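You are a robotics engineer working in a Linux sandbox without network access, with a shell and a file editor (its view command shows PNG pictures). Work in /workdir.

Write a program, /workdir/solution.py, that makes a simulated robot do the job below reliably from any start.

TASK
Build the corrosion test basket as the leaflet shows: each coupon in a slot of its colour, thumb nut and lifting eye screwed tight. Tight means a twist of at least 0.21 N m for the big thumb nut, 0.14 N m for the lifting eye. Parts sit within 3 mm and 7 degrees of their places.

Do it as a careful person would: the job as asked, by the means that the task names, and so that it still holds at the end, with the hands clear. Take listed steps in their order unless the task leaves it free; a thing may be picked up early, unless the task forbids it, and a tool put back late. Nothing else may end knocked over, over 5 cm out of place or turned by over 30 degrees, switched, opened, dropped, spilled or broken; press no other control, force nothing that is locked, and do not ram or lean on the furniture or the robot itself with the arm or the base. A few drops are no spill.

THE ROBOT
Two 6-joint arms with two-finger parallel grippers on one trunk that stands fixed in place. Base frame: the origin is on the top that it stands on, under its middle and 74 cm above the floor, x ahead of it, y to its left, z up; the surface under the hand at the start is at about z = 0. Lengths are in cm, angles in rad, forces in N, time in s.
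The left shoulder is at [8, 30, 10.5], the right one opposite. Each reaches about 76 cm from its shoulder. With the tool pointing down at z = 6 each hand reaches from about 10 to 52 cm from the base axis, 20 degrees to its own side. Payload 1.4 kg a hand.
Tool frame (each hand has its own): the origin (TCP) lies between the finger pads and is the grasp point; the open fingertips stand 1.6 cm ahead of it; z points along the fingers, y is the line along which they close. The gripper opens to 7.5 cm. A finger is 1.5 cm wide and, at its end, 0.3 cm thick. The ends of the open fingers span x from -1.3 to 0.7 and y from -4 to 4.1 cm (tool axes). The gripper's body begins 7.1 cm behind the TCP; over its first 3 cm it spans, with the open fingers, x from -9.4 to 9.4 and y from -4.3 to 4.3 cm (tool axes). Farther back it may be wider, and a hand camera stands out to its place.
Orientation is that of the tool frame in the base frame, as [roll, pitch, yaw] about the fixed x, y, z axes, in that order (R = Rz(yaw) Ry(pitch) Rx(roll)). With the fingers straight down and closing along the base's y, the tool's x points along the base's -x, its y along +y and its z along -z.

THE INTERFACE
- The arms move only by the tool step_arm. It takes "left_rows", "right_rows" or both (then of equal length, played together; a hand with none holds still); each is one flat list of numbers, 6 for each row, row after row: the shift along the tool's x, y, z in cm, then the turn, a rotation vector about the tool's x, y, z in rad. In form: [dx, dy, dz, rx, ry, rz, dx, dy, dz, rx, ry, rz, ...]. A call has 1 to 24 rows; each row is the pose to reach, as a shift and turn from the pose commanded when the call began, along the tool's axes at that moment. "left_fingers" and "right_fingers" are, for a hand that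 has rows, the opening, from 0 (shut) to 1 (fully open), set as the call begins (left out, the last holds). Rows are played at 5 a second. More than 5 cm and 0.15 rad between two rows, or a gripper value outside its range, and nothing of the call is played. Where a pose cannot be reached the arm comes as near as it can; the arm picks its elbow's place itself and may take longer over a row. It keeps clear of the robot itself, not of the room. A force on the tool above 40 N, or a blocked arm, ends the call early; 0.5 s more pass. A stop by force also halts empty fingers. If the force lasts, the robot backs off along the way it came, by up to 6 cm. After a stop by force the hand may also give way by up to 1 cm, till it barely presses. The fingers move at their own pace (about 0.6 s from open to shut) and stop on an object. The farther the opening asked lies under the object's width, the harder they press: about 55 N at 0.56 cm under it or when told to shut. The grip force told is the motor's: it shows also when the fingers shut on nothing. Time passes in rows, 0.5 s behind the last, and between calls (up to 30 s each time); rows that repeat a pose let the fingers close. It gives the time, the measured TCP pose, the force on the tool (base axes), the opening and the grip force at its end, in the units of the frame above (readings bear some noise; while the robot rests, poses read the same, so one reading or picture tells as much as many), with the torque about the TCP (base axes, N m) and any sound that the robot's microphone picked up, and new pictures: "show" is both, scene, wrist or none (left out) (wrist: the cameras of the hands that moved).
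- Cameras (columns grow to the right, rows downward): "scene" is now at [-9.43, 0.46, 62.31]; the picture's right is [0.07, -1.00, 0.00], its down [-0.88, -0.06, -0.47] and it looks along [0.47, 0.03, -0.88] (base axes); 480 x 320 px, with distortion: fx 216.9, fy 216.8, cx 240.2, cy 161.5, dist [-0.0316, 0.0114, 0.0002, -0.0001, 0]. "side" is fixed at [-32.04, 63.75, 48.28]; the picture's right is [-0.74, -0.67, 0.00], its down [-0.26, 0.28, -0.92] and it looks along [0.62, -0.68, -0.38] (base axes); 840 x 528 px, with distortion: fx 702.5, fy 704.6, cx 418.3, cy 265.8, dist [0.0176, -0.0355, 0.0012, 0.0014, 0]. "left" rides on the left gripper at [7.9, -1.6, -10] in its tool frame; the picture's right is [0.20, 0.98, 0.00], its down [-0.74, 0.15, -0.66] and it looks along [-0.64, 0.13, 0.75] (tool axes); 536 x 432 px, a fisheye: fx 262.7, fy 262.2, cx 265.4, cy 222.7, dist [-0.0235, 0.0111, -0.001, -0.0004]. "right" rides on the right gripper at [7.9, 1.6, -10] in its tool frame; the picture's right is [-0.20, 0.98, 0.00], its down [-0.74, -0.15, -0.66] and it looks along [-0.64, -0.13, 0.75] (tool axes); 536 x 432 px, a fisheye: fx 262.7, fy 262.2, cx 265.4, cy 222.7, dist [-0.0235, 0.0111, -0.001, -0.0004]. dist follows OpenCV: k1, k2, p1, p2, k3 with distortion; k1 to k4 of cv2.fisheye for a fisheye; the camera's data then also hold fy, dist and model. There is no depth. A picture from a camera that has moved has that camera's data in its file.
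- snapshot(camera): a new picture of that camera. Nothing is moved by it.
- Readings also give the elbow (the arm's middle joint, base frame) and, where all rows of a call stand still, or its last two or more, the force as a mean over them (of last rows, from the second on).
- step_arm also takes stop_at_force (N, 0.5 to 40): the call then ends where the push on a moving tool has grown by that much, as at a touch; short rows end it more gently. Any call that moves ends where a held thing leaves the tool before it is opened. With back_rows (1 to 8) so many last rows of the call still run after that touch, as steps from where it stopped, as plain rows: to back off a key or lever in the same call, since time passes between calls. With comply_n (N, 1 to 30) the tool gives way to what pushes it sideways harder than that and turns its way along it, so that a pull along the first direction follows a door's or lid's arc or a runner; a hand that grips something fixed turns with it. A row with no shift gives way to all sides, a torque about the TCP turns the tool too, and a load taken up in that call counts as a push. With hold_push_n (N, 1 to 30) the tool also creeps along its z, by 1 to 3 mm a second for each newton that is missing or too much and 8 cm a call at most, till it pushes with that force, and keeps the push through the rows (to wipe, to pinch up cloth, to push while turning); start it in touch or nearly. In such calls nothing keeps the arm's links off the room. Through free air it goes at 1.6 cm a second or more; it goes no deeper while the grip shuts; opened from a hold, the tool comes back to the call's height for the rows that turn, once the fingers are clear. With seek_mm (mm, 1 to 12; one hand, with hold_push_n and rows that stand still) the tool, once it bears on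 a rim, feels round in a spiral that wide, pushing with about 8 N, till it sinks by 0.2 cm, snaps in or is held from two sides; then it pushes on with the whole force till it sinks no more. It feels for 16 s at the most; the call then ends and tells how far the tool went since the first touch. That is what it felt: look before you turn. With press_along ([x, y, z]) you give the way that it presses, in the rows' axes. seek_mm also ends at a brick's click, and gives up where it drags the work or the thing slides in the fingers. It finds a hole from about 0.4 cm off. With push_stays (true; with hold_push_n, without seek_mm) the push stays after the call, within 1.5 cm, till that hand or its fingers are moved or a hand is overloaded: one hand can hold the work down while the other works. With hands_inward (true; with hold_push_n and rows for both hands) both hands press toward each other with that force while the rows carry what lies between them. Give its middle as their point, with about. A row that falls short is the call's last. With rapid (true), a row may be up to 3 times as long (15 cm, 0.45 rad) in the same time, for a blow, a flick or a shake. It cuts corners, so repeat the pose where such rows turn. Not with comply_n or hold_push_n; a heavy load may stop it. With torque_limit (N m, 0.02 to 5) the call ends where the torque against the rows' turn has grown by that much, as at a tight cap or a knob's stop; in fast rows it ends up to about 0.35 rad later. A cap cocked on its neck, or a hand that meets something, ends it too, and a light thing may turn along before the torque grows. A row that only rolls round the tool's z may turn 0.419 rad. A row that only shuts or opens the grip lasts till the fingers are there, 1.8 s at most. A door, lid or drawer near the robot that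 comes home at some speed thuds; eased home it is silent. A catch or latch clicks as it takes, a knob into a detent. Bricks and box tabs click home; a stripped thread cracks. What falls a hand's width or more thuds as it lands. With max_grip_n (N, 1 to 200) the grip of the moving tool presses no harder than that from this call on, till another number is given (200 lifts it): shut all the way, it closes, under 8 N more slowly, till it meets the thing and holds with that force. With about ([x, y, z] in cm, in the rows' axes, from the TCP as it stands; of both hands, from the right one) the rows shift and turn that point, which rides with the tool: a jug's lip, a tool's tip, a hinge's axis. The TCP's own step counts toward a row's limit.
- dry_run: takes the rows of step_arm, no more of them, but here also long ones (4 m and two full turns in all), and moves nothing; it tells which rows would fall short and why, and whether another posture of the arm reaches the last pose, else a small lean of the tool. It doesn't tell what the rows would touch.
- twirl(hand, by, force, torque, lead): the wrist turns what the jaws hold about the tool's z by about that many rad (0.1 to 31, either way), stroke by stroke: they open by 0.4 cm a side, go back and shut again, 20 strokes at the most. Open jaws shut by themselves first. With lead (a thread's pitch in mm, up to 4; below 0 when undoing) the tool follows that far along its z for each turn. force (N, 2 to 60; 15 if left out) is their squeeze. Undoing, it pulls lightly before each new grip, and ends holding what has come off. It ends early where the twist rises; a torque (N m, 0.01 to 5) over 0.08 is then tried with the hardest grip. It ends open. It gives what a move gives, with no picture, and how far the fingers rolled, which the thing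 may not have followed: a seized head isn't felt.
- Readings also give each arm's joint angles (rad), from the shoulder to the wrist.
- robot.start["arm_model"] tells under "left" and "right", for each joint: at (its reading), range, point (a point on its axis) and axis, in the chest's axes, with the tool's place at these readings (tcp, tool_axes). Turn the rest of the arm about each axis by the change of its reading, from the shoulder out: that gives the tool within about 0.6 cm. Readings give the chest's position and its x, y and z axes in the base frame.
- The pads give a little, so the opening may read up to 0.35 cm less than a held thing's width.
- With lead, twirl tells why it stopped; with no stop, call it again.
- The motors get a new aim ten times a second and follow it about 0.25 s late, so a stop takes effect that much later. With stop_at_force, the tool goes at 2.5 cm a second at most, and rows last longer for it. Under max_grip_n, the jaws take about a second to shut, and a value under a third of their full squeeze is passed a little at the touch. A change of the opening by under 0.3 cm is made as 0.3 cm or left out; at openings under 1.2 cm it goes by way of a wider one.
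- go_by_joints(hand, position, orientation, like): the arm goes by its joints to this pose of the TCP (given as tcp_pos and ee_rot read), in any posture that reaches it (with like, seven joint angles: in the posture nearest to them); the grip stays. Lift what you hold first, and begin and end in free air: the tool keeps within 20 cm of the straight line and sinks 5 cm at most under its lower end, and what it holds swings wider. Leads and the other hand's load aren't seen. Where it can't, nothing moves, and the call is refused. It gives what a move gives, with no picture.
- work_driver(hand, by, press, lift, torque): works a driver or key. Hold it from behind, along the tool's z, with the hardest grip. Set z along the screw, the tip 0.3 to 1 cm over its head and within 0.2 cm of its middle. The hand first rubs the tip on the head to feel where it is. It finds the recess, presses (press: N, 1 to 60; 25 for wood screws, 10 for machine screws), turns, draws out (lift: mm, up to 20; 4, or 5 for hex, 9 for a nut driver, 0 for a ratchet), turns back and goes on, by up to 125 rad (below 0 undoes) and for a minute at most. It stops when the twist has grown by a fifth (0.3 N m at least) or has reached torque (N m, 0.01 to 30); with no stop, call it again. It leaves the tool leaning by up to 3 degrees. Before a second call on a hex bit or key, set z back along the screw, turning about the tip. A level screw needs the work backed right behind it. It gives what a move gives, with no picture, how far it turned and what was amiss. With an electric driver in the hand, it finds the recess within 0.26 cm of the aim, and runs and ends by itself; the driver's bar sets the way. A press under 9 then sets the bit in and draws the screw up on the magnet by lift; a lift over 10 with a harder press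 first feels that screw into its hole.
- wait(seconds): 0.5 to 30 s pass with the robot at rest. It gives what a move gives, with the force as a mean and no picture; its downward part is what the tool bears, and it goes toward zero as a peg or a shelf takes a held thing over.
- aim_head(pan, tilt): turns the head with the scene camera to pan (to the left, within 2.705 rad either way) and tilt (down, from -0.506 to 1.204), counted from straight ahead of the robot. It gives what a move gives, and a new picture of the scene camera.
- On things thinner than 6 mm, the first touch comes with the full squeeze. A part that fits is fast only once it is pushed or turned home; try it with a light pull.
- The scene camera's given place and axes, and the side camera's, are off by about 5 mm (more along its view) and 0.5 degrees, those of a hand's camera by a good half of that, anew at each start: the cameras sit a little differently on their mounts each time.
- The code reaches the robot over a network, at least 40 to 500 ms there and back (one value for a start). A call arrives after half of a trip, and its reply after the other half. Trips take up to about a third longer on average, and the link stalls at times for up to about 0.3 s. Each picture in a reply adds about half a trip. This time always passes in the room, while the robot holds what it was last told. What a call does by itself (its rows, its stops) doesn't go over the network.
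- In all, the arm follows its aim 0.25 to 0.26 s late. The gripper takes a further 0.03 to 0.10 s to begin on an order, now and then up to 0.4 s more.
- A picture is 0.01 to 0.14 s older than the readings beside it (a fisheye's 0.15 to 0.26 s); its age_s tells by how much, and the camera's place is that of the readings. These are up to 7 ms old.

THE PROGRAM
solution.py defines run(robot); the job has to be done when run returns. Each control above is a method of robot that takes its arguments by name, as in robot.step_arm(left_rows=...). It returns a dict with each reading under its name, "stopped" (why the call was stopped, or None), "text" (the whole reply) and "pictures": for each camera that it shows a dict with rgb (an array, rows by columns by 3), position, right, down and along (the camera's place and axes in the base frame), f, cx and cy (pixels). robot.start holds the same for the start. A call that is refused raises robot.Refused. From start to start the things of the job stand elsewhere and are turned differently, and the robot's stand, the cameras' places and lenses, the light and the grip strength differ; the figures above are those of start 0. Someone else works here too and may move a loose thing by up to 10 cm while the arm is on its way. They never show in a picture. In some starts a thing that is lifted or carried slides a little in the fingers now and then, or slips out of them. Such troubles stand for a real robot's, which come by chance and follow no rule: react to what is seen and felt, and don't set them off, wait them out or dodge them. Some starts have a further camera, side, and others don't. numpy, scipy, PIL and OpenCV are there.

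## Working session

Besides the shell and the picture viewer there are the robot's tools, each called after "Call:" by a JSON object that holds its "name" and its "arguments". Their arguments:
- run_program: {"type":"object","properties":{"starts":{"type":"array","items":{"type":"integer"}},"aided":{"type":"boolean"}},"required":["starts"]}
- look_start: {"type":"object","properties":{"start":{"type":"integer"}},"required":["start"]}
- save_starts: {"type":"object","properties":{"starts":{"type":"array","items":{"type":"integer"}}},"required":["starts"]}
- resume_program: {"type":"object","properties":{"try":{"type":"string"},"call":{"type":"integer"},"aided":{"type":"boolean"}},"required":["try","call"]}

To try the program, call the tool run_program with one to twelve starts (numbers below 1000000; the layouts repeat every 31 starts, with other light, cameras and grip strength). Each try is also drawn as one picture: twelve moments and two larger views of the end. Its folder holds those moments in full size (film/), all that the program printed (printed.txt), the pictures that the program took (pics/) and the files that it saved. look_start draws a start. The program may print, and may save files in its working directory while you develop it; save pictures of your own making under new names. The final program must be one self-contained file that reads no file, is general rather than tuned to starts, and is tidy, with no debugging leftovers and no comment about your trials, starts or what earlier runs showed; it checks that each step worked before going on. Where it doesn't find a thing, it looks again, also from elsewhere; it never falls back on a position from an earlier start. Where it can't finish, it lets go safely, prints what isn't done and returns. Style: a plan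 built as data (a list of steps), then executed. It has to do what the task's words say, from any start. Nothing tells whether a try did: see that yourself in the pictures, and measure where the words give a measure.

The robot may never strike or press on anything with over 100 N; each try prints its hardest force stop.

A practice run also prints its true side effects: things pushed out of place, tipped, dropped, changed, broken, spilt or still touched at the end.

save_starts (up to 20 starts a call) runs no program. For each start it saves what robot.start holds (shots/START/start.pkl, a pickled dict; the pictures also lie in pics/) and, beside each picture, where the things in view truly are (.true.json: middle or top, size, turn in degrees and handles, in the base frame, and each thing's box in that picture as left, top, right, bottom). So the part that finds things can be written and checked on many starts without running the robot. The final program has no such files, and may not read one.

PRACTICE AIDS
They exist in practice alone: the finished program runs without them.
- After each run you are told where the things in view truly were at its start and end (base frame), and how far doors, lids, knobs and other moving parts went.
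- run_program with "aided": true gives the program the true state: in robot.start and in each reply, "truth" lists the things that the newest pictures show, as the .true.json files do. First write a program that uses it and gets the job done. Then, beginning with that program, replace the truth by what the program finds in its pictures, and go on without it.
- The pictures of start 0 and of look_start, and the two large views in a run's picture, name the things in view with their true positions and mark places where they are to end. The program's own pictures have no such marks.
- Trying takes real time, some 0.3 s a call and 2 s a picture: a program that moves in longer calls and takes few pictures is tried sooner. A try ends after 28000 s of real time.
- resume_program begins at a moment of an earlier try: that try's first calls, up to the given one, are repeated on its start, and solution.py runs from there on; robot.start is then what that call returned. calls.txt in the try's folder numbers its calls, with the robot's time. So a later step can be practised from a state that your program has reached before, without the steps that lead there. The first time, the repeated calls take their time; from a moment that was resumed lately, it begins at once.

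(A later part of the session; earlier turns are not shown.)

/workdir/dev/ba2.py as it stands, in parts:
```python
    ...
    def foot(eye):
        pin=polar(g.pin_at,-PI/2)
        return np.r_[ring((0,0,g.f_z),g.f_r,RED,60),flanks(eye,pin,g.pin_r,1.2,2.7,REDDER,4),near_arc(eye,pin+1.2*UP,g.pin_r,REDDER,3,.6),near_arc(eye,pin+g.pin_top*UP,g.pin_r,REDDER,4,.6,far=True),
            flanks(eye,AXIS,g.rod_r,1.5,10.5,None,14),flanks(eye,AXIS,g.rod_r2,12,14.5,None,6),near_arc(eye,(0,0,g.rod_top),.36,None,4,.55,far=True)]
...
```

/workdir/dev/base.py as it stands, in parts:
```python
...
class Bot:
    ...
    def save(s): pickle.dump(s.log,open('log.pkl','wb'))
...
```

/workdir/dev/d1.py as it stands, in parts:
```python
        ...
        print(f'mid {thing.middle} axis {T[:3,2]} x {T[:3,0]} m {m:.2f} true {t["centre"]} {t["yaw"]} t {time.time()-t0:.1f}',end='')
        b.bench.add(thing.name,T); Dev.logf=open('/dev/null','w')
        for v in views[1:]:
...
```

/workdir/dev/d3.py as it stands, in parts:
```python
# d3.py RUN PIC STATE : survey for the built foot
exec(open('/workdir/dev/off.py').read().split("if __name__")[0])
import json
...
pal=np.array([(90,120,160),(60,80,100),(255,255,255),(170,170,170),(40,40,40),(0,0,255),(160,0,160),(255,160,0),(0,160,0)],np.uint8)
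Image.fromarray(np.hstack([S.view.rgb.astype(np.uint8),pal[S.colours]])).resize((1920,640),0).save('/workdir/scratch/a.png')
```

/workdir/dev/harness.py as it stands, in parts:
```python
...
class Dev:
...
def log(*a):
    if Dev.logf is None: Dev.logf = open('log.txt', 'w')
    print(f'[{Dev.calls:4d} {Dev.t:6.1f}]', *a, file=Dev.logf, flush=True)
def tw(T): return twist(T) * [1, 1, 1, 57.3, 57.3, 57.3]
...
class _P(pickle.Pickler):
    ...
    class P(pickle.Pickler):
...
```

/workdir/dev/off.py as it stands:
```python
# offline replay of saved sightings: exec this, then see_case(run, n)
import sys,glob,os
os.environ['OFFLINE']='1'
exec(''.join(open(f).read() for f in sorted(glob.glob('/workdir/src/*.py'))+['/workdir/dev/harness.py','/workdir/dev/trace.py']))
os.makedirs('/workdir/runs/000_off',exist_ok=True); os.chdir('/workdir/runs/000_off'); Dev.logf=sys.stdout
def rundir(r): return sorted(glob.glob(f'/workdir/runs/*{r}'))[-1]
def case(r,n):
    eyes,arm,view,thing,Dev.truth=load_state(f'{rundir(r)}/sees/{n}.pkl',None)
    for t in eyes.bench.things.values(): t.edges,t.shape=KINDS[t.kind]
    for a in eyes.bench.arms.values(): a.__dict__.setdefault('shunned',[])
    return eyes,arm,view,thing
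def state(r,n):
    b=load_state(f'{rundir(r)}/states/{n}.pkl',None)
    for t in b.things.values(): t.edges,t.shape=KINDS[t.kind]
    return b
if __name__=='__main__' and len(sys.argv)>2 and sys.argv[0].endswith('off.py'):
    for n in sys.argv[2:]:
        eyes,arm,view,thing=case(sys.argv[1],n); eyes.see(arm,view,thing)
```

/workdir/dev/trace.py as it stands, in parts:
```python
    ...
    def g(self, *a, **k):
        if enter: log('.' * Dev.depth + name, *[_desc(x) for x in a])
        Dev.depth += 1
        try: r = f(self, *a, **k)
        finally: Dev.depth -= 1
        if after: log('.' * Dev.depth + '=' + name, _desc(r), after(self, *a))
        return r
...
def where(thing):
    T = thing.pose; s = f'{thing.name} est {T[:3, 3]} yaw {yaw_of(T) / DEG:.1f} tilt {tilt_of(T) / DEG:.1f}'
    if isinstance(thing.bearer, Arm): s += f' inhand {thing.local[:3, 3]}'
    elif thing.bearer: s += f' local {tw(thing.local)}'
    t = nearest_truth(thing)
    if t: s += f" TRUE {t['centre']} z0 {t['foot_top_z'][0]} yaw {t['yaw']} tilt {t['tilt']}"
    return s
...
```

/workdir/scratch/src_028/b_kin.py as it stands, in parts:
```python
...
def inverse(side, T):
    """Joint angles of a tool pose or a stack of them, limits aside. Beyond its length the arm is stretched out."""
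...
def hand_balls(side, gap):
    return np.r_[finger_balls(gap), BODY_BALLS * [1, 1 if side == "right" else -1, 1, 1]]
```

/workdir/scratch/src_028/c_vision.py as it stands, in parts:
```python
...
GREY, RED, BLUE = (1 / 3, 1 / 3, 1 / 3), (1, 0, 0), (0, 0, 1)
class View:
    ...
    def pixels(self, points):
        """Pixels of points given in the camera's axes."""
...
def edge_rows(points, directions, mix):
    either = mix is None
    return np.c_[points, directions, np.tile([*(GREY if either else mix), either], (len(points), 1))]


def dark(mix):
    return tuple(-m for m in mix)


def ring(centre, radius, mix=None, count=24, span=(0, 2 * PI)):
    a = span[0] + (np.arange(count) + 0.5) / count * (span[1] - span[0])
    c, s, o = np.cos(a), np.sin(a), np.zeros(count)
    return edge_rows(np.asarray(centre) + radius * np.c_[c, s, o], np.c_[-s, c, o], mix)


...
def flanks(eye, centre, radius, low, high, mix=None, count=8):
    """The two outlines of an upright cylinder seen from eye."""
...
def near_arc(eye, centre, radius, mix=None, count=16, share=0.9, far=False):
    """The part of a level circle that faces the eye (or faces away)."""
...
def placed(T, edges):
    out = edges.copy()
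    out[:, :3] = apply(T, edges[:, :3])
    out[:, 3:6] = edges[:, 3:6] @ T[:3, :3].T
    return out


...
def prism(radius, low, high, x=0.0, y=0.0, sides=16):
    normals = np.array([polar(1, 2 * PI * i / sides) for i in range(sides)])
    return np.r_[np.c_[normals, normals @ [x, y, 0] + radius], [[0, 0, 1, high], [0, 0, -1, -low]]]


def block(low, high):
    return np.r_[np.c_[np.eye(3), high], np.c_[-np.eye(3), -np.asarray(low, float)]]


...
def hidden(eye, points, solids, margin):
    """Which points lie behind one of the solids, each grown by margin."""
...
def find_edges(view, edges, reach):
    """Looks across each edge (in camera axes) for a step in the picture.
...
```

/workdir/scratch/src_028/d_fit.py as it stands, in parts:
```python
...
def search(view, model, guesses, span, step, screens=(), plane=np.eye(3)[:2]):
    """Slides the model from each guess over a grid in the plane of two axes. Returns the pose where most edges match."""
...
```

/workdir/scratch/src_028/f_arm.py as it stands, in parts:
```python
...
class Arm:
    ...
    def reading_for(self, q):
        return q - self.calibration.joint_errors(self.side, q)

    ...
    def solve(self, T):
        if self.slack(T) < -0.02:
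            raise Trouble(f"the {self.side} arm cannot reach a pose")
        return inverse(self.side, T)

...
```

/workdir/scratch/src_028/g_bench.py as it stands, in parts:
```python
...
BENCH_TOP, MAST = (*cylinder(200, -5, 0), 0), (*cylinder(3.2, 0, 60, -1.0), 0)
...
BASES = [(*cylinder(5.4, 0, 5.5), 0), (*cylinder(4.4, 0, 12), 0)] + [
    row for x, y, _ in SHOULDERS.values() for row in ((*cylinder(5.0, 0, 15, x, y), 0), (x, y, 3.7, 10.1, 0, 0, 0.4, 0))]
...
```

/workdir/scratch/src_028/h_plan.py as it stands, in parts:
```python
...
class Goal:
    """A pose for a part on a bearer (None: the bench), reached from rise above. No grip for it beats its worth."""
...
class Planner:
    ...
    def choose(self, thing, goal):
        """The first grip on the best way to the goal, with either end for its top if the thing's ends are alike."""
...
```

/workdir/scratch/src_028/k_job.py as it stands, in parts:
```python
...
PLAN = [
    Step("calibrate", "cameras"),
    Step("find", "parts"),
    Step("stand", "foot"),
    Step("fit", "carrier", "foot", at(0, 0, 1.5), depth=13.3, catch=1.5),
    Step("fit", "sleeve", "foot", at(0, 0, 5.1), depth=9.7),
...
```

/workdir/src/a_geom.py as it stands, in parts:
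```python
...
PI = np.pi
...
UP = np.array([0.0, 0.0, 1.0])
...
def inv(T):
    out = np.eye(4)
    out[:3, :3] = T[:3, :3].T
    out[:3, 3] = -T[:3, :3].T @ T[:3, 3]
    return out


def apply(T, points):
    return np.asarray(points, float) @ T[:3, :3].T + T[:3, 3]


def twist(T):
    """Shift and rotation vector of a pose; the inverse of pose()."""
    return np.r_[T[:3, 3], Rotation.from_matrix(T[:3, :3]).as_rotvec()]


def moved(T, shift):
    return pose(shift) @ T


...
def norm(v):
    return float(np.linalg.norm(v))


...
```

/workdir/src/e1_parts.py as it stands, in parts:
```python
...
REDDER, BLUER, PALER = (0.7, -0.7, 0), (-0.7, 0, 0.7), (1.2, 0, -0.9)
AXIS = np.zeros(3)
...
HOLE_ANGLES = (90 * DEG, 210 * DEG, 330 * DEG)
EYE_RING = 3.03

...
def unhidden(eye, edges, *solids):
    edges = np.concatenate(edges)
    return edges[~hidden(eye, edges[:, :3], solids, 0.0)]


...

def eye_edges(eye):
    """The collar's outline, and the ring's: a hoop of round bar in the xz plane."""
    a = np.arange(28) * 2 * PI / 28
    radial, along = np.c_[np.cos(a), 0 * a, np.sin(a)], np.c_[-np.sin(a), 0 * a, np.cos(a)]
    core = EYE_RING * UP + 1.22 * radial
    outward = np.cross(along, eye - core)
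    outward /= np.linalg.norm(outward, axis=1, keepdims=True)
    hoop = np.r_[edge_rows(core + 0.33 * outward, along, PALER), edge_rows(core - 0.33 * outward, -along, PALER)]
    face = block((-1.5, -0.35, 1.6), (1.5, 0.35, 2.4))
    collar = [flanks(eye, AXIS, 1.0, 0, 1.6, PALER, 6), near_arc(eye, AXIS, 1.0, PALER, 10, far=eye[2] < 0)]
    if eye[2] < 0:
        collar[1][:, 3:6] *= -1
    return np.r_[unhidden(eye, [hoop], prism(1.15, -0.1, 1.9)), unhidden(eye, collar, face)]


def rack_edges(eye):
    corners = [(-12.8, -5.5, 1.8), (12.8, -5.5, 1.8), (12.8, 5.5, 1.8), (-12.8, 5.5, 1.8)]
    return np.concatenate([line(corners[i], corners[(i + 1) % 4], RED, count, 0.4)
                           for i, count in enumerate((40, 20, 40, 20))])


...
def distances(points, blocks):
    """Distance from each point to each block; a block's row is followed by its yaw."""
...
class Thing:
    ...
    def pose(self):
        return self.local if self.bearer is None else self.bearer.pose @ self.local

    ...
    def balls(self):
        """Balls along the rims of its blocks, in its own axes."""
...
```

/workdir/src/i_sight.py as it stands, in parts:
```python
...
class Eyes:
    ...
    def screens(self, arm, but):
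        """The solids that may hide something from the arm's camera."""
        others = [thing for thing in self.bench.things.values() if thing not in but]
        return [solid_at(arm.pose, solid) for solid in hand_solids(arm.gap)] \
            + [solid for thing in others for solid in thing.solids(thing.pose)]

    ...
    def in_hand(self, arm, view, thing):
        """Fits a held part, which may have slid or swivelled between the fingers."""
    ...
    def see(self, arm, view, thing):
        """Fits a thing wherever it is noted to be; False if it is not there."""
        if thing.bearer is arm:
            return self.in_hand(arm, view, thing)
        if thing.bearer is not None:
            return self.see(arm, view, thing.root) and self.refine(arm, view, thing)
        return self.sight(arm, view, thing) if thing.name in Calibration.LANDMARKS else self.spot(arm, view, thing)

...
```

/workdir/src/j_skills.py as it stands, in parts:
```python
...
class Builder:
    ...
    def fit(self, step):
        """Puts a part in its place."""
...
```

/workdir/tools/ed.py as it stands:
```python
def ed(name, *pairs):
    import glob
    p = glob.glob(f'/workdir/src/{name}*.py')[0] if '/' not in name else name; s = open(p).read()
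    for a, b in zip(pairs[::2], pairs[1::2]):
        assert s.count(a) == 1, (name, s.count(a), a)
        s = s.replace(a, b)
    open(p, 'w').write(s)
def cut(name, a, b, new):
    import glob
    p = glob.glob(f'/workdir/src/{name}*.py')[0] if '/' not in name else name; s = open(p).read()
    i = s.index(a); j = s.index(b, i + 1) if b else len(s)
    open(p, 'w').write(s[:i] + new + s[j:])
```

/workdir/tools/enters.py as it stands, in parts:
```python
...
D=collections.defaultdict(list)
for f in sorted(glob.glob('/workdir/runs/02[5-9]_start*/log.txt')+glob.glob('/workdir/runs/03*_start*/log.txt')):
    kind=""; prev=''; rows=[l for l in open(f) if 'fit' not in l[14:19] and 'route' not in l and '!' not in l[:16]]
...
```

```bash
cd /workdir; cat > dev/d4.py <<'EOF'
# fit the eye's dimensions to in-hand pictures
exec(open('/workdir/dev/off.py').read().split("if __name__")[0])
import re
cases=[]
for f in sorted(glob.glob('/workdir/runs/02[5-9]_start*/log.txt')):
    d=os.path.dirname(f); L=open(f,errors='ignore').read().split('\n'); fresh=False
    for i,l in enumerate(L):
        if '=pick' in l: fresh=True
        m=re.search(r'=see (True|False) \w+ eye est.*inhand \[\s*(\S+)',l)
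        if m and float(m.group(2))>2 and fresh:
            fresh=False
            ns=[int(re.search(r'fit(\d+) in_hand_eye',x).group(1)) for x in L[i-8:i] if 'in_hand_eye' in x]
            if ns and os.path.exists(f'{d}/sees/{ns[0]}.pkl'): cases.append((os.path.basename(d),ns[0]))
print(cases)
def model(eye,p):
    rc,hc,h,R,t,rb=p
    a = np.arange(28) * 2 * PI / 28
    radial, along = np.c_[np.cos(a), 0 * a, np.sin(a)], np.c_[-np.sin(a), 0 * a, np.cos(a)]
    core = h * UP + R * radial
    outward = np.cross(along, eye - core); outward /= np.linalg.norm(outward, axis=1, keepdims=True)
    hoop = np.r_[edge_rows(core + t * outward, along), edge_rows(core - t * outward, -along)]
    far=near_arc(eye, AXIS, rc, None, 12, far=eye[2]<0)
    return np.r_[hoop,flanks(eye, AXIS, rc, 0, hc, None, 6),far,near_arc(eye, AXIS, rc, None, 8, 0.6,far=eye[2]>=0),ring(AXIS,rb,None,12)]
p=np.array([1.04,1.6,3.05,1.25,0.34,0.43]); C=[]
for r,n in cases:
    try: eyes,arm,view,thing=case(r,n)
    except Exception as e: print(r,n,e); continue
    T0=thing.pose; hold=thing.local.copy()
    Dev.logf=open('/dev/null','w'); eyes.in_hand(arm,view,thing)
    C.append(dict(r=r,view=view,T0=T0,T=thing.pose,screens=eyes.screens(arm,[thing]),tool=arm.pose))
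for it,reach in enumerate([4,3,3,2,2,2,1.5,1.5,1.5,1.5]):
    N=6*len(C)+6; H=np.zeros((N,N)); g=np.zeros(N)
    for k,c in enumerate(C):
        v,T=c['view'],c['T']; cam=inv(v.pose); eye=apply(inv(T),v.pose[:3,3]); E=model(eye,p)
        ok=~hidden(v.pose[:3,3],apply(T,E[:,:3]),c['screens'],0.12)
        ok[:56]&=~hidden(eye,E[:56,:3],[prism(1.2,-.1,1.95)],0.)
        if eye[2]>-1: ok[-20:]=False
        uv,nrm,off,ht=find_edges(v,placed(cam@T,E),reach)
        J=np.zeros((len(E),N))
        for j,d in enumerate(np.eye(6)*1e-4):
            J[:,6*k+j]=((v.pixels(apply(cam@T@pose(d[:3],d[3:]),E[:,:3]))-uv)*nrm).sum(1)/1e-4
            J[:,N-6+j]=((v.pixels(apply(cam@T,model(eye,p+d)[:,:3]))-uv)*nrm).sum(1)/1e-4
        w=ok*np.where(ht>5,ht/(ht+15),0)/0.35**2/(1+(off/(reach/2))**2)**2
        H+=J.T@(w[:,None]*J); g+=J.T@(w*off); c['dbg']=(uv,nrm,off,ok,ht)
        S=np.diag(1/np.square([.08,.15,.15,.04,.02,.04])); s=slice(6*k,6*k+6)
        H[s,s]+=S; g[s]+=S@twist(inv(T)@c['T0'])
    H[-6:,-6:]+=np.diag([1,1e6,1,1,1,1])
    d=np.linalg.solve(H,g); p=p+d[-6:]
    for k,c in enumerate(C): c['T']=c['T']@pose(d[6*k:6*k+3],d[6*k+3:6*k+6])
print('rc hc h R t rb',p.round(3).tolist(),np.sqrt(np.diag(np.linalg.inv(H))[-6:]).round(3).tolist())
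ims=[]
for c in C:
    uv,nrm,off,ok,ht=c['dbg']; print(c['r'],tw(inv(c['T0'])@c['T']),'eye',apply(inv(c['T']),c['view'].pose[:3,3]),round(((np.abs(off)<.6)&(ht>5))[ok].mean(),2))
    lo=(uv.mean(0)-62).astype(int); im=cv2.resize(np.clip(c['view'].rgb[lo[1]:lo[1]+124,lo[0]:lo[0]+124],0,255).astype(np.uint8),(372,372),interpolation=cv2.INTER_CUBIC)
    for q,o,h in zip(uv[ok],off[ok],ht[ok]): cv2.circle(im,tuple(((q-lo+.5)*3).astype(int).tolist()),1,(0,255,0) if abs(o)<.6 and h>5 else (255,0,255),-1)
    ims.append(im)
ims=(ims+[ims[0]*0]*4)[:(len(ims)+4)//5*5][:15]
Image.fromarray(np.vstack([np.hstack(ims[i:i+5]) for i in range(0,len(ims),5)])).save('/workdir/scratch/a.png')
EOF
python3 dev/d4.py 2>&1 | grep -v "fit[0-9]" | tail -30
```

```text
[('025_start18', 204), ('026_start0', 216), ('026_start11', 250), ('026_start2', 218), ('026_start25', 219), ('026_start7', 235), ('029_start63', 185), ('029_start66', 257), ('029_start66', 304), ('029_start67', 261), ('029_start68', 244), ('029_start71', 246), ('029_start72', 181), ('029_start74', 196), ('029_start75', 238), ('029_start91', 190)]
Traceback (most recent call last):
  File "/workdir/dev/d4.py", line 34, in <module>
    v,T=c['view'],c['T']; cam=inv(v.pose); eye=apply(inv(T),v.pose[:3,3]); E=model(eye,p)
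                                                                             ~~~~~^^^^^^^
  File "/workdir/dev/d4.py", line 21, in model
    hoop = np.r_[edge_rows(core + t * outward, along), edge_rows(core - t * outward, -along)]
                 ~~~~~~~~~^^^^^^^^^^^^^^^^^^^^^^^^^^^
TypeError: edge_rows() missing 1 required positional argument: 'mix'
```

View /workdir/scratch/a.png

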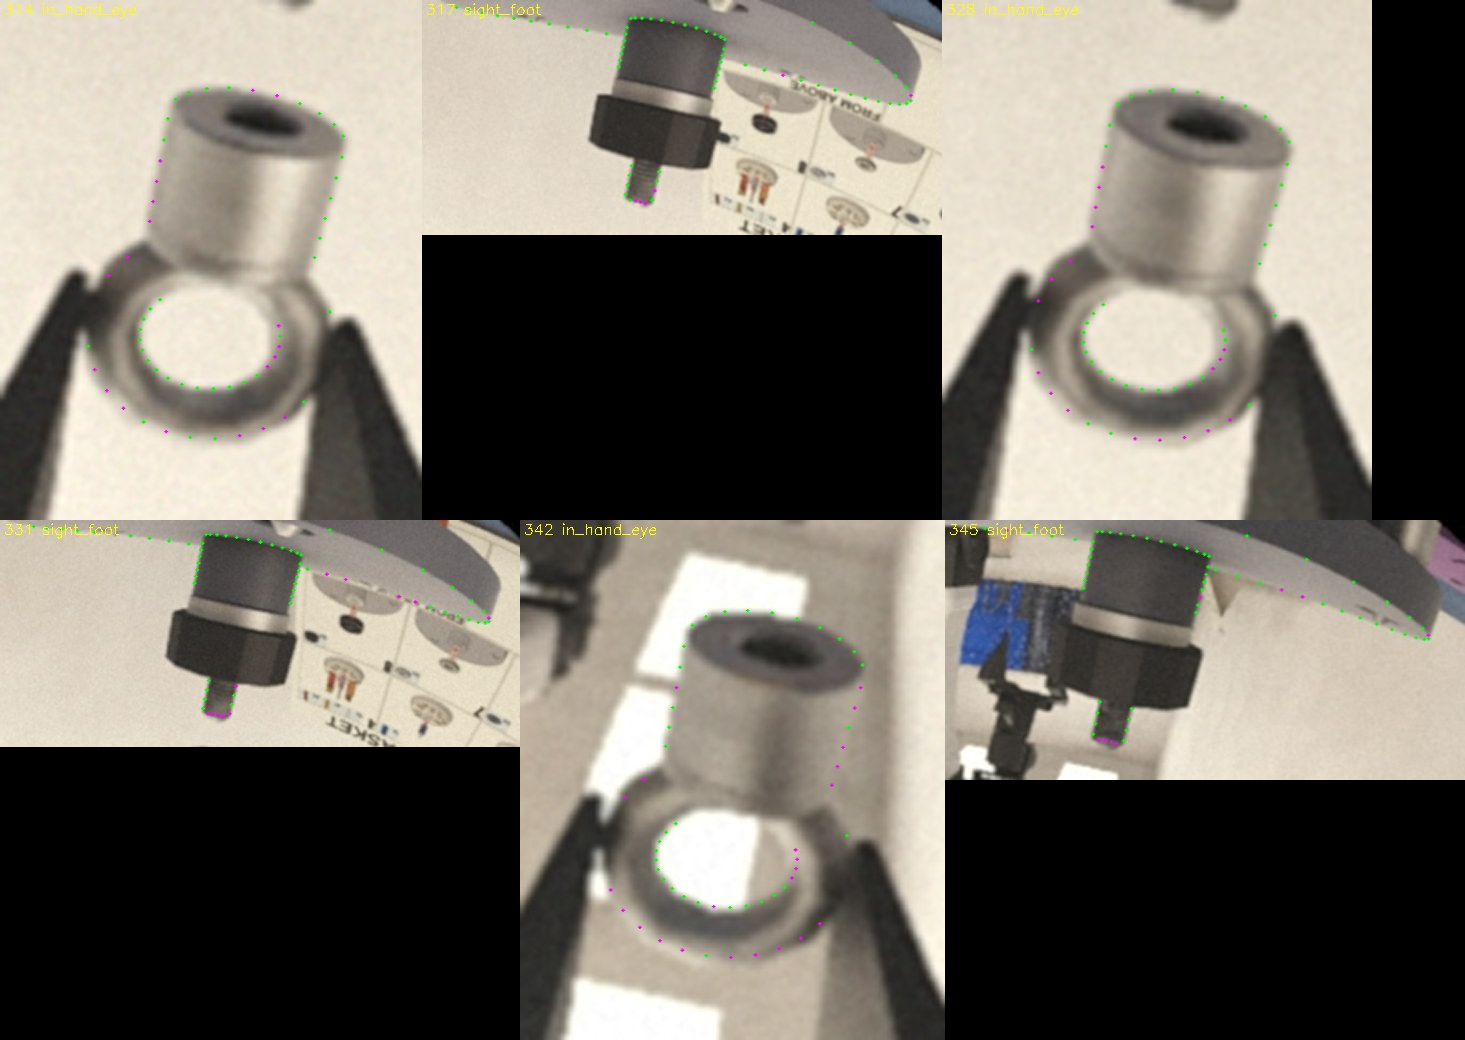

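```bash
cd /workdir; sed -i 's/outward, along), edge_rows(core - t \* outward, -along)/outward, along, None), edge_rows(core - t * outward, -along, None)/' dev/d4.py; python3 dev/d4.py 2>&1 | grep -v "fit[0-9]" | tail -18
```

```text
[('025_start18', 204), ('026_start0', 216), ('026_start11', 250), ('026_start2', 218), ('026_start25', 219), ('026_start7', 235), ('029_start63', 185), ('029_start66', 257), ('029_start66', 304), ('029_start67', 261), ('029_start68', 244), ('029_start71', 246), ('029_start72', 181), ('029_start74', 196), ('029_start75', 238), ('029_start91', 190)]
rc hc h R t rb [1.051, 1.6, 3.062, 1.235, 0.384, 0.464] [0.004, 0.001, 0.01, 0.004, 0.002, 0.004]
025_start18 [ 0.05 -0.12 -0.13  0.17 -0.18  3.21] eye [-1.16 12.06 -3.84] 0.78
026_start0 [ 0.04  0.09 -0.04  0.5   0.46 -1.27] eye [ 1.28 10.87 -4.61] 0.67
026_start11 [ 0.06  0.11 -0.06  1.7  -1.3  -0.06] eye [ 1.49 11.   -5.22] 0.7
026_start2 [ 0.   -0.04  0.26  1.15  0.26 -2.25] eye [-2.07 10.97 -5.4 ] 0.84
026_start25 [ 0.05 -0.11  0.03  1.25 -0.8  -2.77] eye [-2.22 10.91 -4.7 ] 0.84
026_start7 [-0.01  0.14 -0.2   1.26 -0.05  2.87] eye [-0.87 11.52 -3.61] 0.82
029_start63 [-0.06 -0.01 -0.1   1.3   1.52  1.54] eye [-1.17 12.62 -3.19] 0.88
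029_start66 [ 0.13 -0.15  0.17  0.64 -2.39 -2.03] eye [ 0.85  9.65 -6.74] 0.47
029_start66 [ 0.03 -0.26 -0.02  0.71 -0.35  2.52] eye [-0.98 12.34 -4.38] 0.84
029_start67 [ 0.01 -0.02 -0.08 -1.03 -0.04  1.92] eye [ 2.33 12.26 -2.37] 0.54
029_start68 [ 0.03 -0.15  0.17  0.35  0.25  0.27] eye [ 2.1  12.56 -3.27] 0.54
029_start71 [ 0.12  0.15 -0.04  1.55 -1.92 -2.26] eye [ 0.84 10.98 -5.51] 0.79
029_start72 [ 0.04 -0.06  0.07  1.2  -0.66 -0.86] eye [ 1.36 12.51 -2.77] 0.8
029_start74 [-0.08  0.06 -0.03  0.6   1.26  0.6 ] eye [-1.66 12.37 -3.02] 0.37
029_start75 [ 0.01  0.01 -0.04  1.09 -0.12  1.12] eye [ 1.86 11.22 -4.8 ] 0.73
029_start91 [ 0.03  0.17 -0.3   1.68 -0.22  3.85] eye [-0.65 13.25 -3.16] 0.89
```

View /workdir/scratch/a.png

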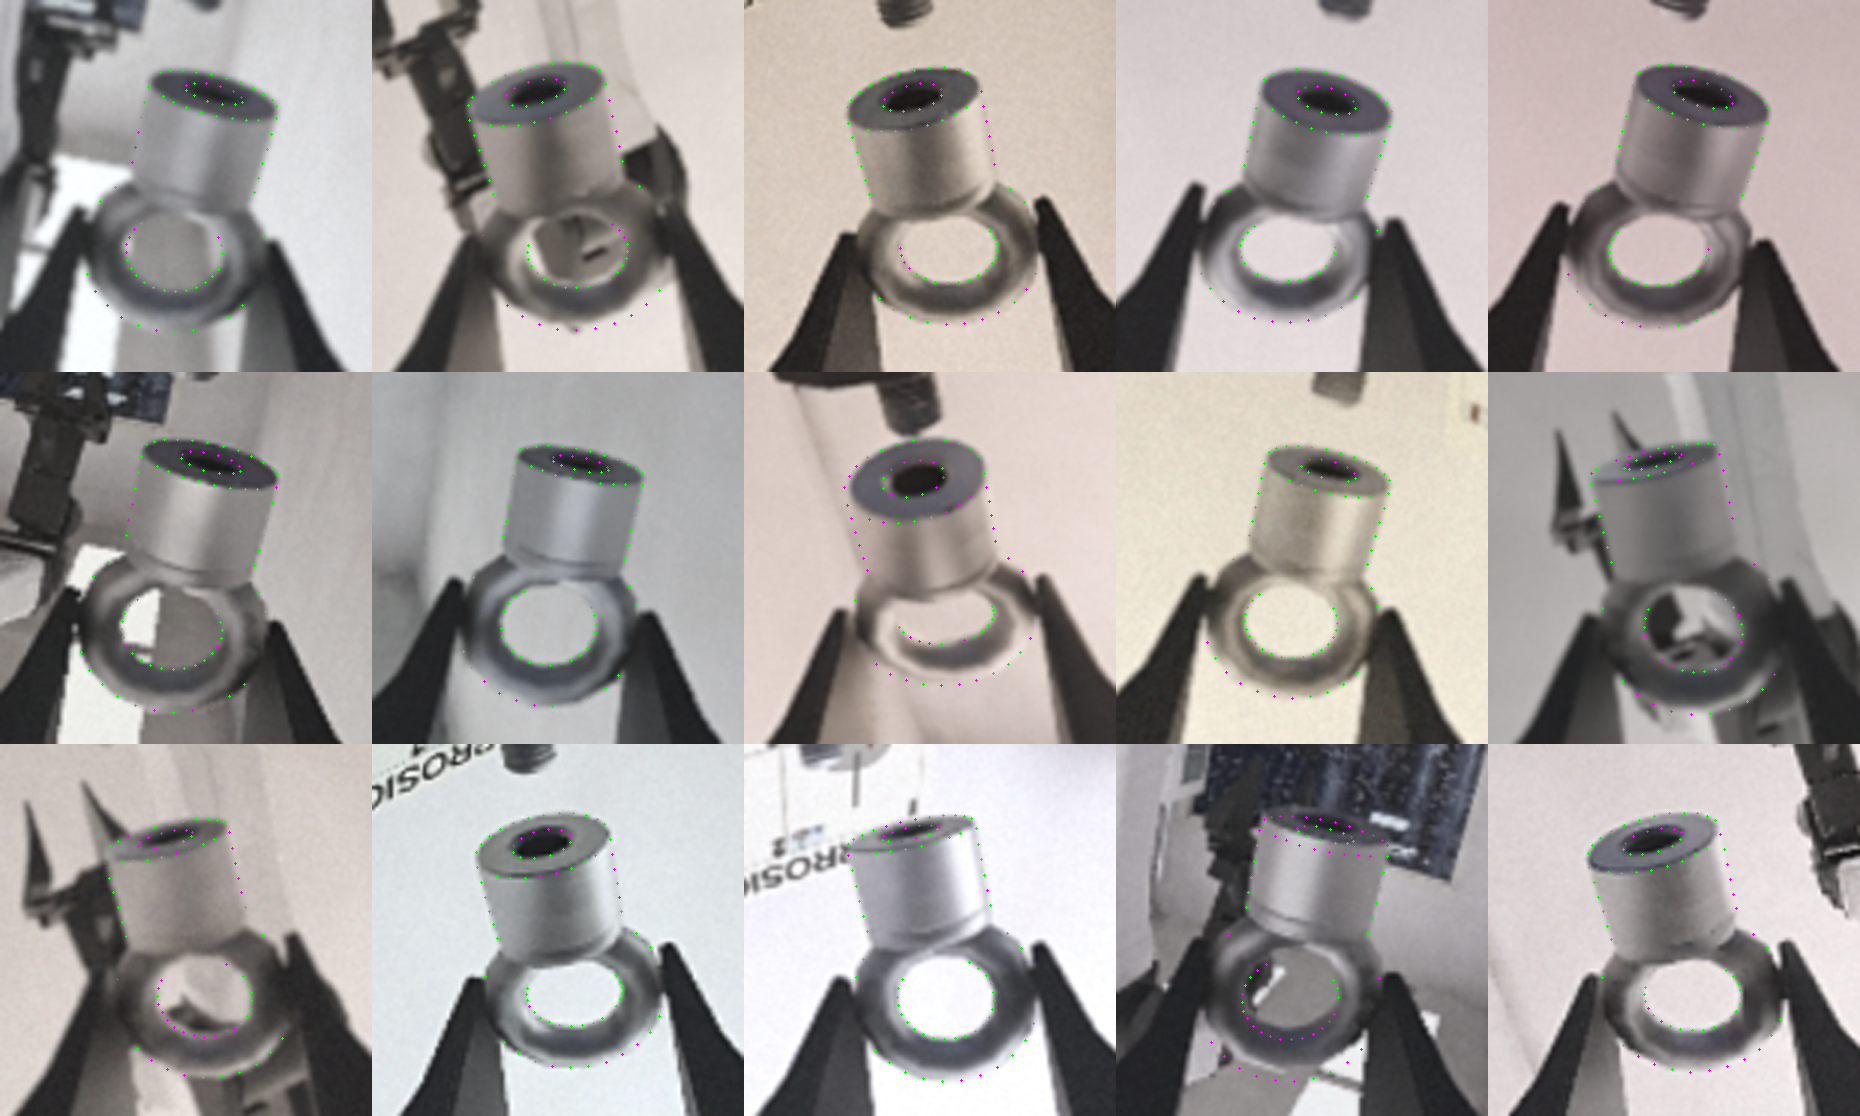

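```bash
cd /workdir; cp -r src scratch/src_029; cat > dev/d5.py <<'EOF'
# d5.py PATTERN [runs]: replay all sightings whose fits match, print best share and offsets
exec(open('/workdir/dev/off.py').read().split("if __name__")[0])
import re,io
pat=sys.argv[1]; out=[]
for f in sorted(glob.glob(f'/workdir/runs/{sys.argv[2] if len(sys.argv)>2 else "029"}_start*/log.txt')):
    d=os.path.dirname(f); have=sorted(int(os.path.basename(x)[:-4]) for x in glob.glob(d+'/sees/*.pkl'))
    ns=sorted({max(h for h in have if h<=int(n)) for n in re.findall(r'fit(\d+) '+pat,open(f,errors='ignore').read())})
    for n in ns[:int(os.environ.get('MAX',4))]:
        eyes,arm,view,thing=case(os.path.basename(d),n); T0=thing.pose; Dev.logf=s=io.StringIO(); ok=eyes.see(arm,view,thing)
        sh=[float(x) for x in re.findall(pat+r'\S* share (\S+)',s.getvalue())]
        print(os.path.basename(d),n,ok,max(sh,default=0),tw(inv(T0)@thing.pose),flush=True); out.append(max(sh,default=0))
print('mean',np.mean(out))
EOF
for p in spot_eye in_hand_eye refine_eye; do python3 dev/d5.py $p > scratch/old_$p.txt & done; wait
PYTHONPATH=tools python3 - <<'EOF'
from ed import *
ed('e1',"EYE_RING = 3.03","EYE_RING = 3.06")
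cut('e1','def eye_edges(eye):','def rack_edges(eye):','''def eye_edges(eye):
    """The collar's outline, its underside, and the outline of the ring: a hoop of round bar in the xz plane."""
    a = np.arange(28) * 2 * PI / 28
    radial, along = np.c_[np.cos(a), 0 * a, np.sin(a)], np.c_[-np.sin(a), 0 * a, np.cos(a)]
    core = EYE_RING * UP + 1.235 * radial
    outward = np.cross(along, eye - core)
    outward *= 0.37 / np.linalg.norm(outward, axis=1, keepdims=True)
    hoop = np.r_[edge_rows(core + outward, along, PALER), edge_rows(core - outward, -along, PALER)]
    face = block((-1.5, -0.35, 1.6), (1.5, 0.35, 2.4))
    collar = [flanks(eye, AXIS, 1.045, 0, 1.6, PALER, 6), near_arc(eye, AXIS, 1.045, PALER, 10, far=eye[2] < 0)]
    if eye[2] < -2:
        collar += [near_arc(eye, AXIS, 1.045, dark(GREY), 8, 0.6), ring(AXIS, 0.45, dark(GREY), 10)]
    for edges in collar[1:]:
        edges[:, 3:6] *= np.sign(eye[2])
    return np.r_[unhidden(eye, [hoop], prism(1.2, -0.1, 1.95)), unhidden(eye, collar, face)]


''')
EOF
for p in spot_eye in_hand_eye refine_eye; do python3 dev/d5.py $p > scratch/new_$p.txt & done; wait
for p in spot_eye in_hand_eye refine_eye; do echo $p; paste <(sed -E 's/ +/ /g' scratch/old_$p.txt| cut -c10-70) <(sed -E 's/ +/ /g' scratch/new_$p.txt | cut -d' ' -f3- | cut -c1-60) | awk 'NR%2==0 || /mean/ || /False/'; done
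```

```text
spot_eye
63 184 True 0.65 [-0.44 0.1 -0.2 0. 1.73 -0.4 ]	True 0.48 [-0.42 -0.09 -0.21 -0. 1.15 -0.26]
66 256 True 0.47 [-0.01 -0. -0.57 0. -1.08 0.25]	True 0.52 [-0. -0.24 -0.44 0. -1.8 0.42]
66 303 True 0.62 [ 0.17 -0.02 0.08 -0. 1.15 -0.27]	True 0.46 [ 0.18 -0.21 0.21 -0. 0.52 -0.12]
67 250 True 0.61 [-0.09 0.16 0.29 0. 0.56 -0.13]	True 0.71 [-0.05 0.03 0.21 -0. -0.16 0.04]
67 260 True 0.7 [-0.28 -0.14 0.28 0. 2.58 -0.59]	True 0.54 [-0.29 -0.26 0.25 0. 2.46 -0.57]
68 243 True 0.74 [-0.78 -0.07 0.3 0. 0.71 -0.16]	False 0.39 [0. 0. 0. 0. 0. 0.]
71 14 True 0.54 [ 0.86 0.54 3.59 -0. -132.64 30.62]	True 0.51 [ 0.95 0.87 3.89 -0. -134.07 30.95]
71 243 True 0.77 [-0.2 0.03 -0.56 -0. -0.73 0.17]	True 0.66 [-0.29 -0.36 -0.79 -0. -0.58 0.13]
72 17 True 0.69 [ 0.3 0.03 0.55 0. 15.05 -3.48]	True 0.56 [ 0.3 -0.06 0.51 0. 15.38 -3.55]
74 16 True 0.86 [ 2.69 0.41 1.7 -0. -67.81 15.66]	True 0.74 [ 2.82 0.23 1.68 0. -68.26 15.76]
74 185 True 0.55 [-0.1 0.17 0.24 -0. 3.44 -0.79]	True 0.53 [-0.17 0.23 0.06 -0. 3.48 -0.8 ]
74 193 True 0.52 [-0.49 0.03 0.38 0. 8.27 -1.91]	False 0.39 [0. 0. 0. 0. 0. 0.]
75 15 True 0.6 [ 2.31 0.31 2.61 -0. -125.96 29.08]	True 0.53 [ 2.28 0.37 2.7 -0. -126.18 29.13]
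75 237 True 0.61 [ 0.12 0.18 -0.29 -0. -1.01 0.23]	False 0.42 [0. 0. 0. 0. 0. 0.]
80 14 True 0.73 [ 3.29 0.47 2.3 -0. -123.75 28.57]	True 0.6 [ 3.36 0.36 2.35 -0. -123.76 28.57]
91 179 True 0.64 [ 0.2 0.52 -0.24 0. 0.51 -0.12]	True 0.66 [ 0.23 0.21 -0.4 -0. 0.87 -0.2 ]
91 189 True 0.56 [ 0.41 -0.12 0.17 0. -1.4 0.32]	True 0.45 [ 0.4 -0.22 0.11 0. -0.66 0.15]
in_hand_eye
63 192 True 0.56 [ 0.01 -0.04 0.01 -0.03 -0.12 -0.17]	True 0.86 [-0.09 0.09 0.01 1.19 1.52 0.35]
66 257 False 0.45 [0. 0. 0. 0. 0. 0.]	False 0.47 [0. 0. 0. 0. 0. 0.]
66 264 True 0.58 [ 0.17 -0.05 0.05 -0.33 -2.59 0.24]	True 0.57 [ 0.21 -0.1 0.13 0.55 -3.67 0.25]
66 304 True 0.62 [-0. 0.08 -0.12 3.3 0.72 -0.06]	True 0.78 [ 0.01 -0.17 -0.05 1.08 0.14 0.33]
67 261 True 0.51 [ 0.01 0.13 -0.11 0.21 -0.34 0. ]	True 0.6 [ 0.01 0.13 -0.06 1.48 -0.2 -0.03]
68 244 True 0.77 [ 0.05 0.01 0.1 -0.17 -0.1 0.2 ]	True 0.71 [-0.01 -0.32 0.12 -4.54 0.78 0.03]
71 236 True 0.72 [-0. 0.03 -0.07 -0.54 -0.05 -0.03]	True 0.73 [-0.02 -0.11 -0.14 1.23 -0.21 0.01]
72 181 True 0.58 [-0.04 -0.11 0.05 0.36 0.05 0.2 ]	True 0.74 [ 0.03 -0.04 0.06 1.46 -0.72 -0.03]
72 188 False 0.5 [0. 0. 0. 0. 0. 0.]	True 0.66 [ 0.07 0.02 0.02 0.39 -0.8 -0.04]
74 186 False 0.43 [0. 0. 0. 0. 0. 0.]	False 0.52 [0. 0. 0. 0. 0. 0.]
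74 196 False 0.48 [0. 0. 0. 0. 0. 0.]	True 0.68 [-0.09 0.14 -0.24 2.91 0.91 -0.05]
75 238 True 0.66 [-0.06 0. -0.07 0.58 0.65 0.07]	True 0.77 [ 0. 0.02 -0.05 1.32 -0.13 0.21]
91 190 True 0.56 [-0.02 0.06 -0.32 0.32 1.22 0.15]	True 0.84 [ 0.02 0.19 -0.31 1.89 0.14 0.43]
refine_eye
66 279 False 0.06 [-0.02 -0.05 -0.05 0.12 0.03 0.03]	False 0.04 [-0.02 -0.05 -0.05 0.12 0.03 0.03]
66 290 False 0.31 [-0.12 0.06 0.02 -0.24 -0.2 -0.15]	False 0.28 [-0.12 0.06 0.02 -0.24 -0.2 -0.15]
66 346 True 0.47 [-0.06 -0.15 -0.04 0.83 -0.09 0.02]	True 0.74 [-0.06 -0.15 -0.04 0.83 -0.09 0.02]
67 275 True 0.54 [ 0.03 0.04 -0.04 0.1 0.04 0.02]	True 0.72 [ 0.03 0.04 -0.04 0.1 0.04 0.02]
68 258 True 0.66 [-0.04 0.07 0.01 0.09 -0.02 0.01]	True 0.73 [-0.04 0.07 0.01 0.09 -0.02 0.01]
71 253 True 0.59 [ 0.11 0.07 -0.05 0.11 0.11 0.02]	True 0.62 [ 0.11 0.07 -0.05 0.11 0.11 0.02]
72 199 True 0.36 [ 0.07 -0.04 0.04 0.05 0.2 0.02]	True 0.49 [ 0.07 -0.04 0.04 0.05 0.2 0.02]
74 206 True 0.49 [-0.04 0. 0.01 -0.18 0.19 -0.63]	True 0.51 [-0.04 0. 0.01 -0.18 0.19 -0.63]
75 249 True 0.49 [ 0.02 -0.08 0.13 -0.21 0.04 -1.01]	True 0.52 [ 0.02 -0.08 0.13 -0.21 0.04 -1.01]
91 201 True 0.51 [-0.09 -0.06 -0.04 0.21 -0.12 -0.51]	True 0.5 [-0.09 -0.06 -0.04 0.21 -0.12 -0.51]
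```

```bash
cd /workdir; grep -a -h "would meet\|arm was blocked\|leant on\|near the robot" runs/0[12]*_start*/log.txt | cut -c1-200 | sed -E 's/ +/ /g' | grep -v TROUBLE | head -20; grep -a -l "would meet\|arm was blocked\|leant on" runs/0[12]*_start*/log.txt; cat > dev/p5.py <<'EOF'
exec(open('/workdir/dev/off.py').read().split("if __name__")[0])
b=state('029_start66',426); P=b.planner; st=PLAN[16]; t=b.things['nut']; foot=b.things['foot']
for k in range(3):
    g=P.choose(t,Goal(foot.pose@st.seat,foot,st.depth+.8)); arm=g.arm
    for rise in (g.handle.hover,0):
        T=moved(t.pose@g.hold,rise*UP); q=arm.reading_for(inverse(arm.side,T)); balls=hand_balls(arm.side,5.0)
        blocks=np.array([MAST]+BASES); pts=apply(T,balls[:,:3]); d=distances(pts,blocks)-balls[:,3:]
        i,j=np.unravel_index(d.argmin(),d.shape)
        print(T[:3,3],'q',q,'min room',d.min().round(2),balls[i],pts[i],blocks[j])
    arm.shunned.append(arm.reading_for(inverse(arm.side,moved(t.pose@g.hold,g.handle.hover*UP))))
EOF
python3 dev/p5.py
```

```text
[ 40 105.3] ! step_arm None | left hand out of reach, approached as far as the arm can: row 16 (row 16: the arm would meet the other arm; short by 0.7 cm and 0.017 rad)
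[ 41 106.1] ! step_arm None | left hand out of reach, approached as far as the arm can: row 1 (row 1: the arm would meet the other arm; short by 1.5 cm and 0.017 rad)
[ 48 111.2] ! step_arm None | left hand out of reach, approached as far as the arm can: row 2 (row 2: the arm would meet the robot's body; short by 0.7 cm and 0.035 rad)
[ 49 112.1] ! step_arm None | left hand out of reach, approached as far as the arm can: row 1 (row 1: the arm would meet the robot's body; short by 1.8 cm and 0.087 rad)
[ 50 113.0] ! step_arm None | left hand out of reach, approached as far as the arm can: row 1 (row 1: the arm would meet the robot's body; short by 2.9 cm and 0.14 rad)
[ 47 110.9] ! step_arm None | left hand out of reach, approached as far as the arm can: row 1 (row 1: the arm would meet the robot's body; short by 1.8 cm and 0.087 rad)
[ 48 111.8] ! step_arm None | left hand out of reach, approached as far as the arm can: row 1 (row 1: the arm would meet the robot's body; short by 1.9 cm and 0.07 rad)
[ 49 112.6] ! step_arm None | left hand out of reach, approached as far as the arm can: row 1 (row 1: the arm would meet the robot's body; short by 2.8 cm and 0.14 rad)
[ 44 109.7] ! step_arm None | right hand out of reach, approached as far as the arm can: row 7 (row 7: the arm would meet the robot's body; short by 0.9 cm and 0.052 rad)
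[ 44 96.7] ! step_arm None | right hand out of reach, approached as far as the arm can: row 1 (row 1: the arm would meet the other arm; short by 1.8 cm and 0.052 rad)
[ 45 97.5] ! step_arm None | right hand out of reach, approached as far as the arm can: row 1 (row 1: the arm would meet the other arm; short by 2.4 cm and 0.087 rad)
[ 46 98.4] ! step_arm None | right hand out of reach, approached as far as the arm can: row 1 (row 1: the arm would meet the other arm; short by 1.8 cm and 0.07 rad)
[ 47 99.2] ! step_arm None | right hand out of reach, approached as far as the arm can: row 1 (row 1: the arm would meet the other arm; short by 2.0 cm and 0.035 rad)
[ 48 100.1] ! step_arm None | right hand out of reach, approached as far as the arm can: row 1 (row 1: the arm would meet the other arm; short by 1.2 cm and 0.052 rad)
[ 49 101.0] ! step_arm None | right hand out of reach, approached as far as the arm can: row 1 (row 1: the arm would meet the other arm; short by 1.9 cm and 0.052 rad)
[ 65 121.6] ! step_arm None | right hand out of reach, approached as far as the arm can: row 1 (row 1: the arm would meet the other arm; short by 0.6 cm and 0.017 rad)
[ 66 122.5] ! step_arm None | right hand out of reach, approached as far as the arm can: row 1 (row 1: the arm would meet the other arm; short by 1.2 cm and 0.052 rad)
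[ 67 123.3] ! step_arm None | right hand out of reach, approached as far as the arm can: row 1 (row 1: the arm would meet the other arm; short by 1.2 cm and 0.052 rad)
[ 75 134.5] ! step_arm None | left hand out of reach, approached as far as the arm can: row 10 (row 10: the arm would meet the other arm; short by 1.6 cm and 0.052 rad)
[ 76 137.4] ! step_arm None | left hand out of reach, approached as far as the arm can: row 11 (row 11: the arm would meet the other arm; short by 1.3 cm and 0.087 rad)
runs/015_start0/log.txt
runs/015_start20/log.txt
runs/015_start3/log.txt
runs/015_start7/log.txt
runs/025_start7/log.txt
runs/026_start11/log.txt
runs/026_start25/log.txt
runs/029_start66/log.txt
runs/029_start74/log.txt
runs/029_start75/log.txt
runs/029_start80/log.txt
[ 16.16 -24.97   4.06] q [ 1.19 -0.34  2.55  1.13 -0.2   0.82] min room 1.35 [-0.5   3.85 -5.6   1.3 ] [ 11.63 -24.83   9.15] [  6. -30.   0.   0.   5.   0.  15.   0.]
[ 16.16 -24.97   1.81] q [ 1.19 -0.29  2.62  1.01 -0.2   0.82] min room 1.35 [-0.5   3.85 -5.6   1.3 ] [ 11.63 -24.83   6.9 ] [  6. -30.   0.   0.   5.   0.  15.   0.]
[ 16.26 -24.93   4.06] q [ 1.07 -0.24  2.49  1.12 -0.16  0.67] min room 2.41 [-0.5   3.85 -5.6   1.3 ] [ 11.93 -23.62   9.15] [  6. -30.   0.   0.   5.   0.  15.   0.]
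[ 16.26 -24.93   1.81] q [ 1.07 -0.18  2.55  1.01 -0.16  0.67] min room 2.41 [-0.5   3.85 -5.6   1.3 ] [ 11.93 -23.62   6.9 ] [  6. -30.   0.   0.   5.   0.  15.   0.]
[ 16.58 -25.7    4.06] q [-0.27 -0.26  2.5   1.12  0.32 -0.79] min room 2.15 [-0.5  -3.85 -5.6   1.3 ] [ 14.44 -29.7    9.15] [  6. -30.   0.   0.   5.   0.  15.   0.]
[ 16.58 -25.7    1.81] q [-0.27 -0.2   2.57  1.01  0.32 -0.79] min room 2.15 [-0.5  -3.85 -5.6   1.3 ] [ 14.44 -29.7    6.9 ] [  6. -30.   0.   0.   5.   0.  15.   0.]
```

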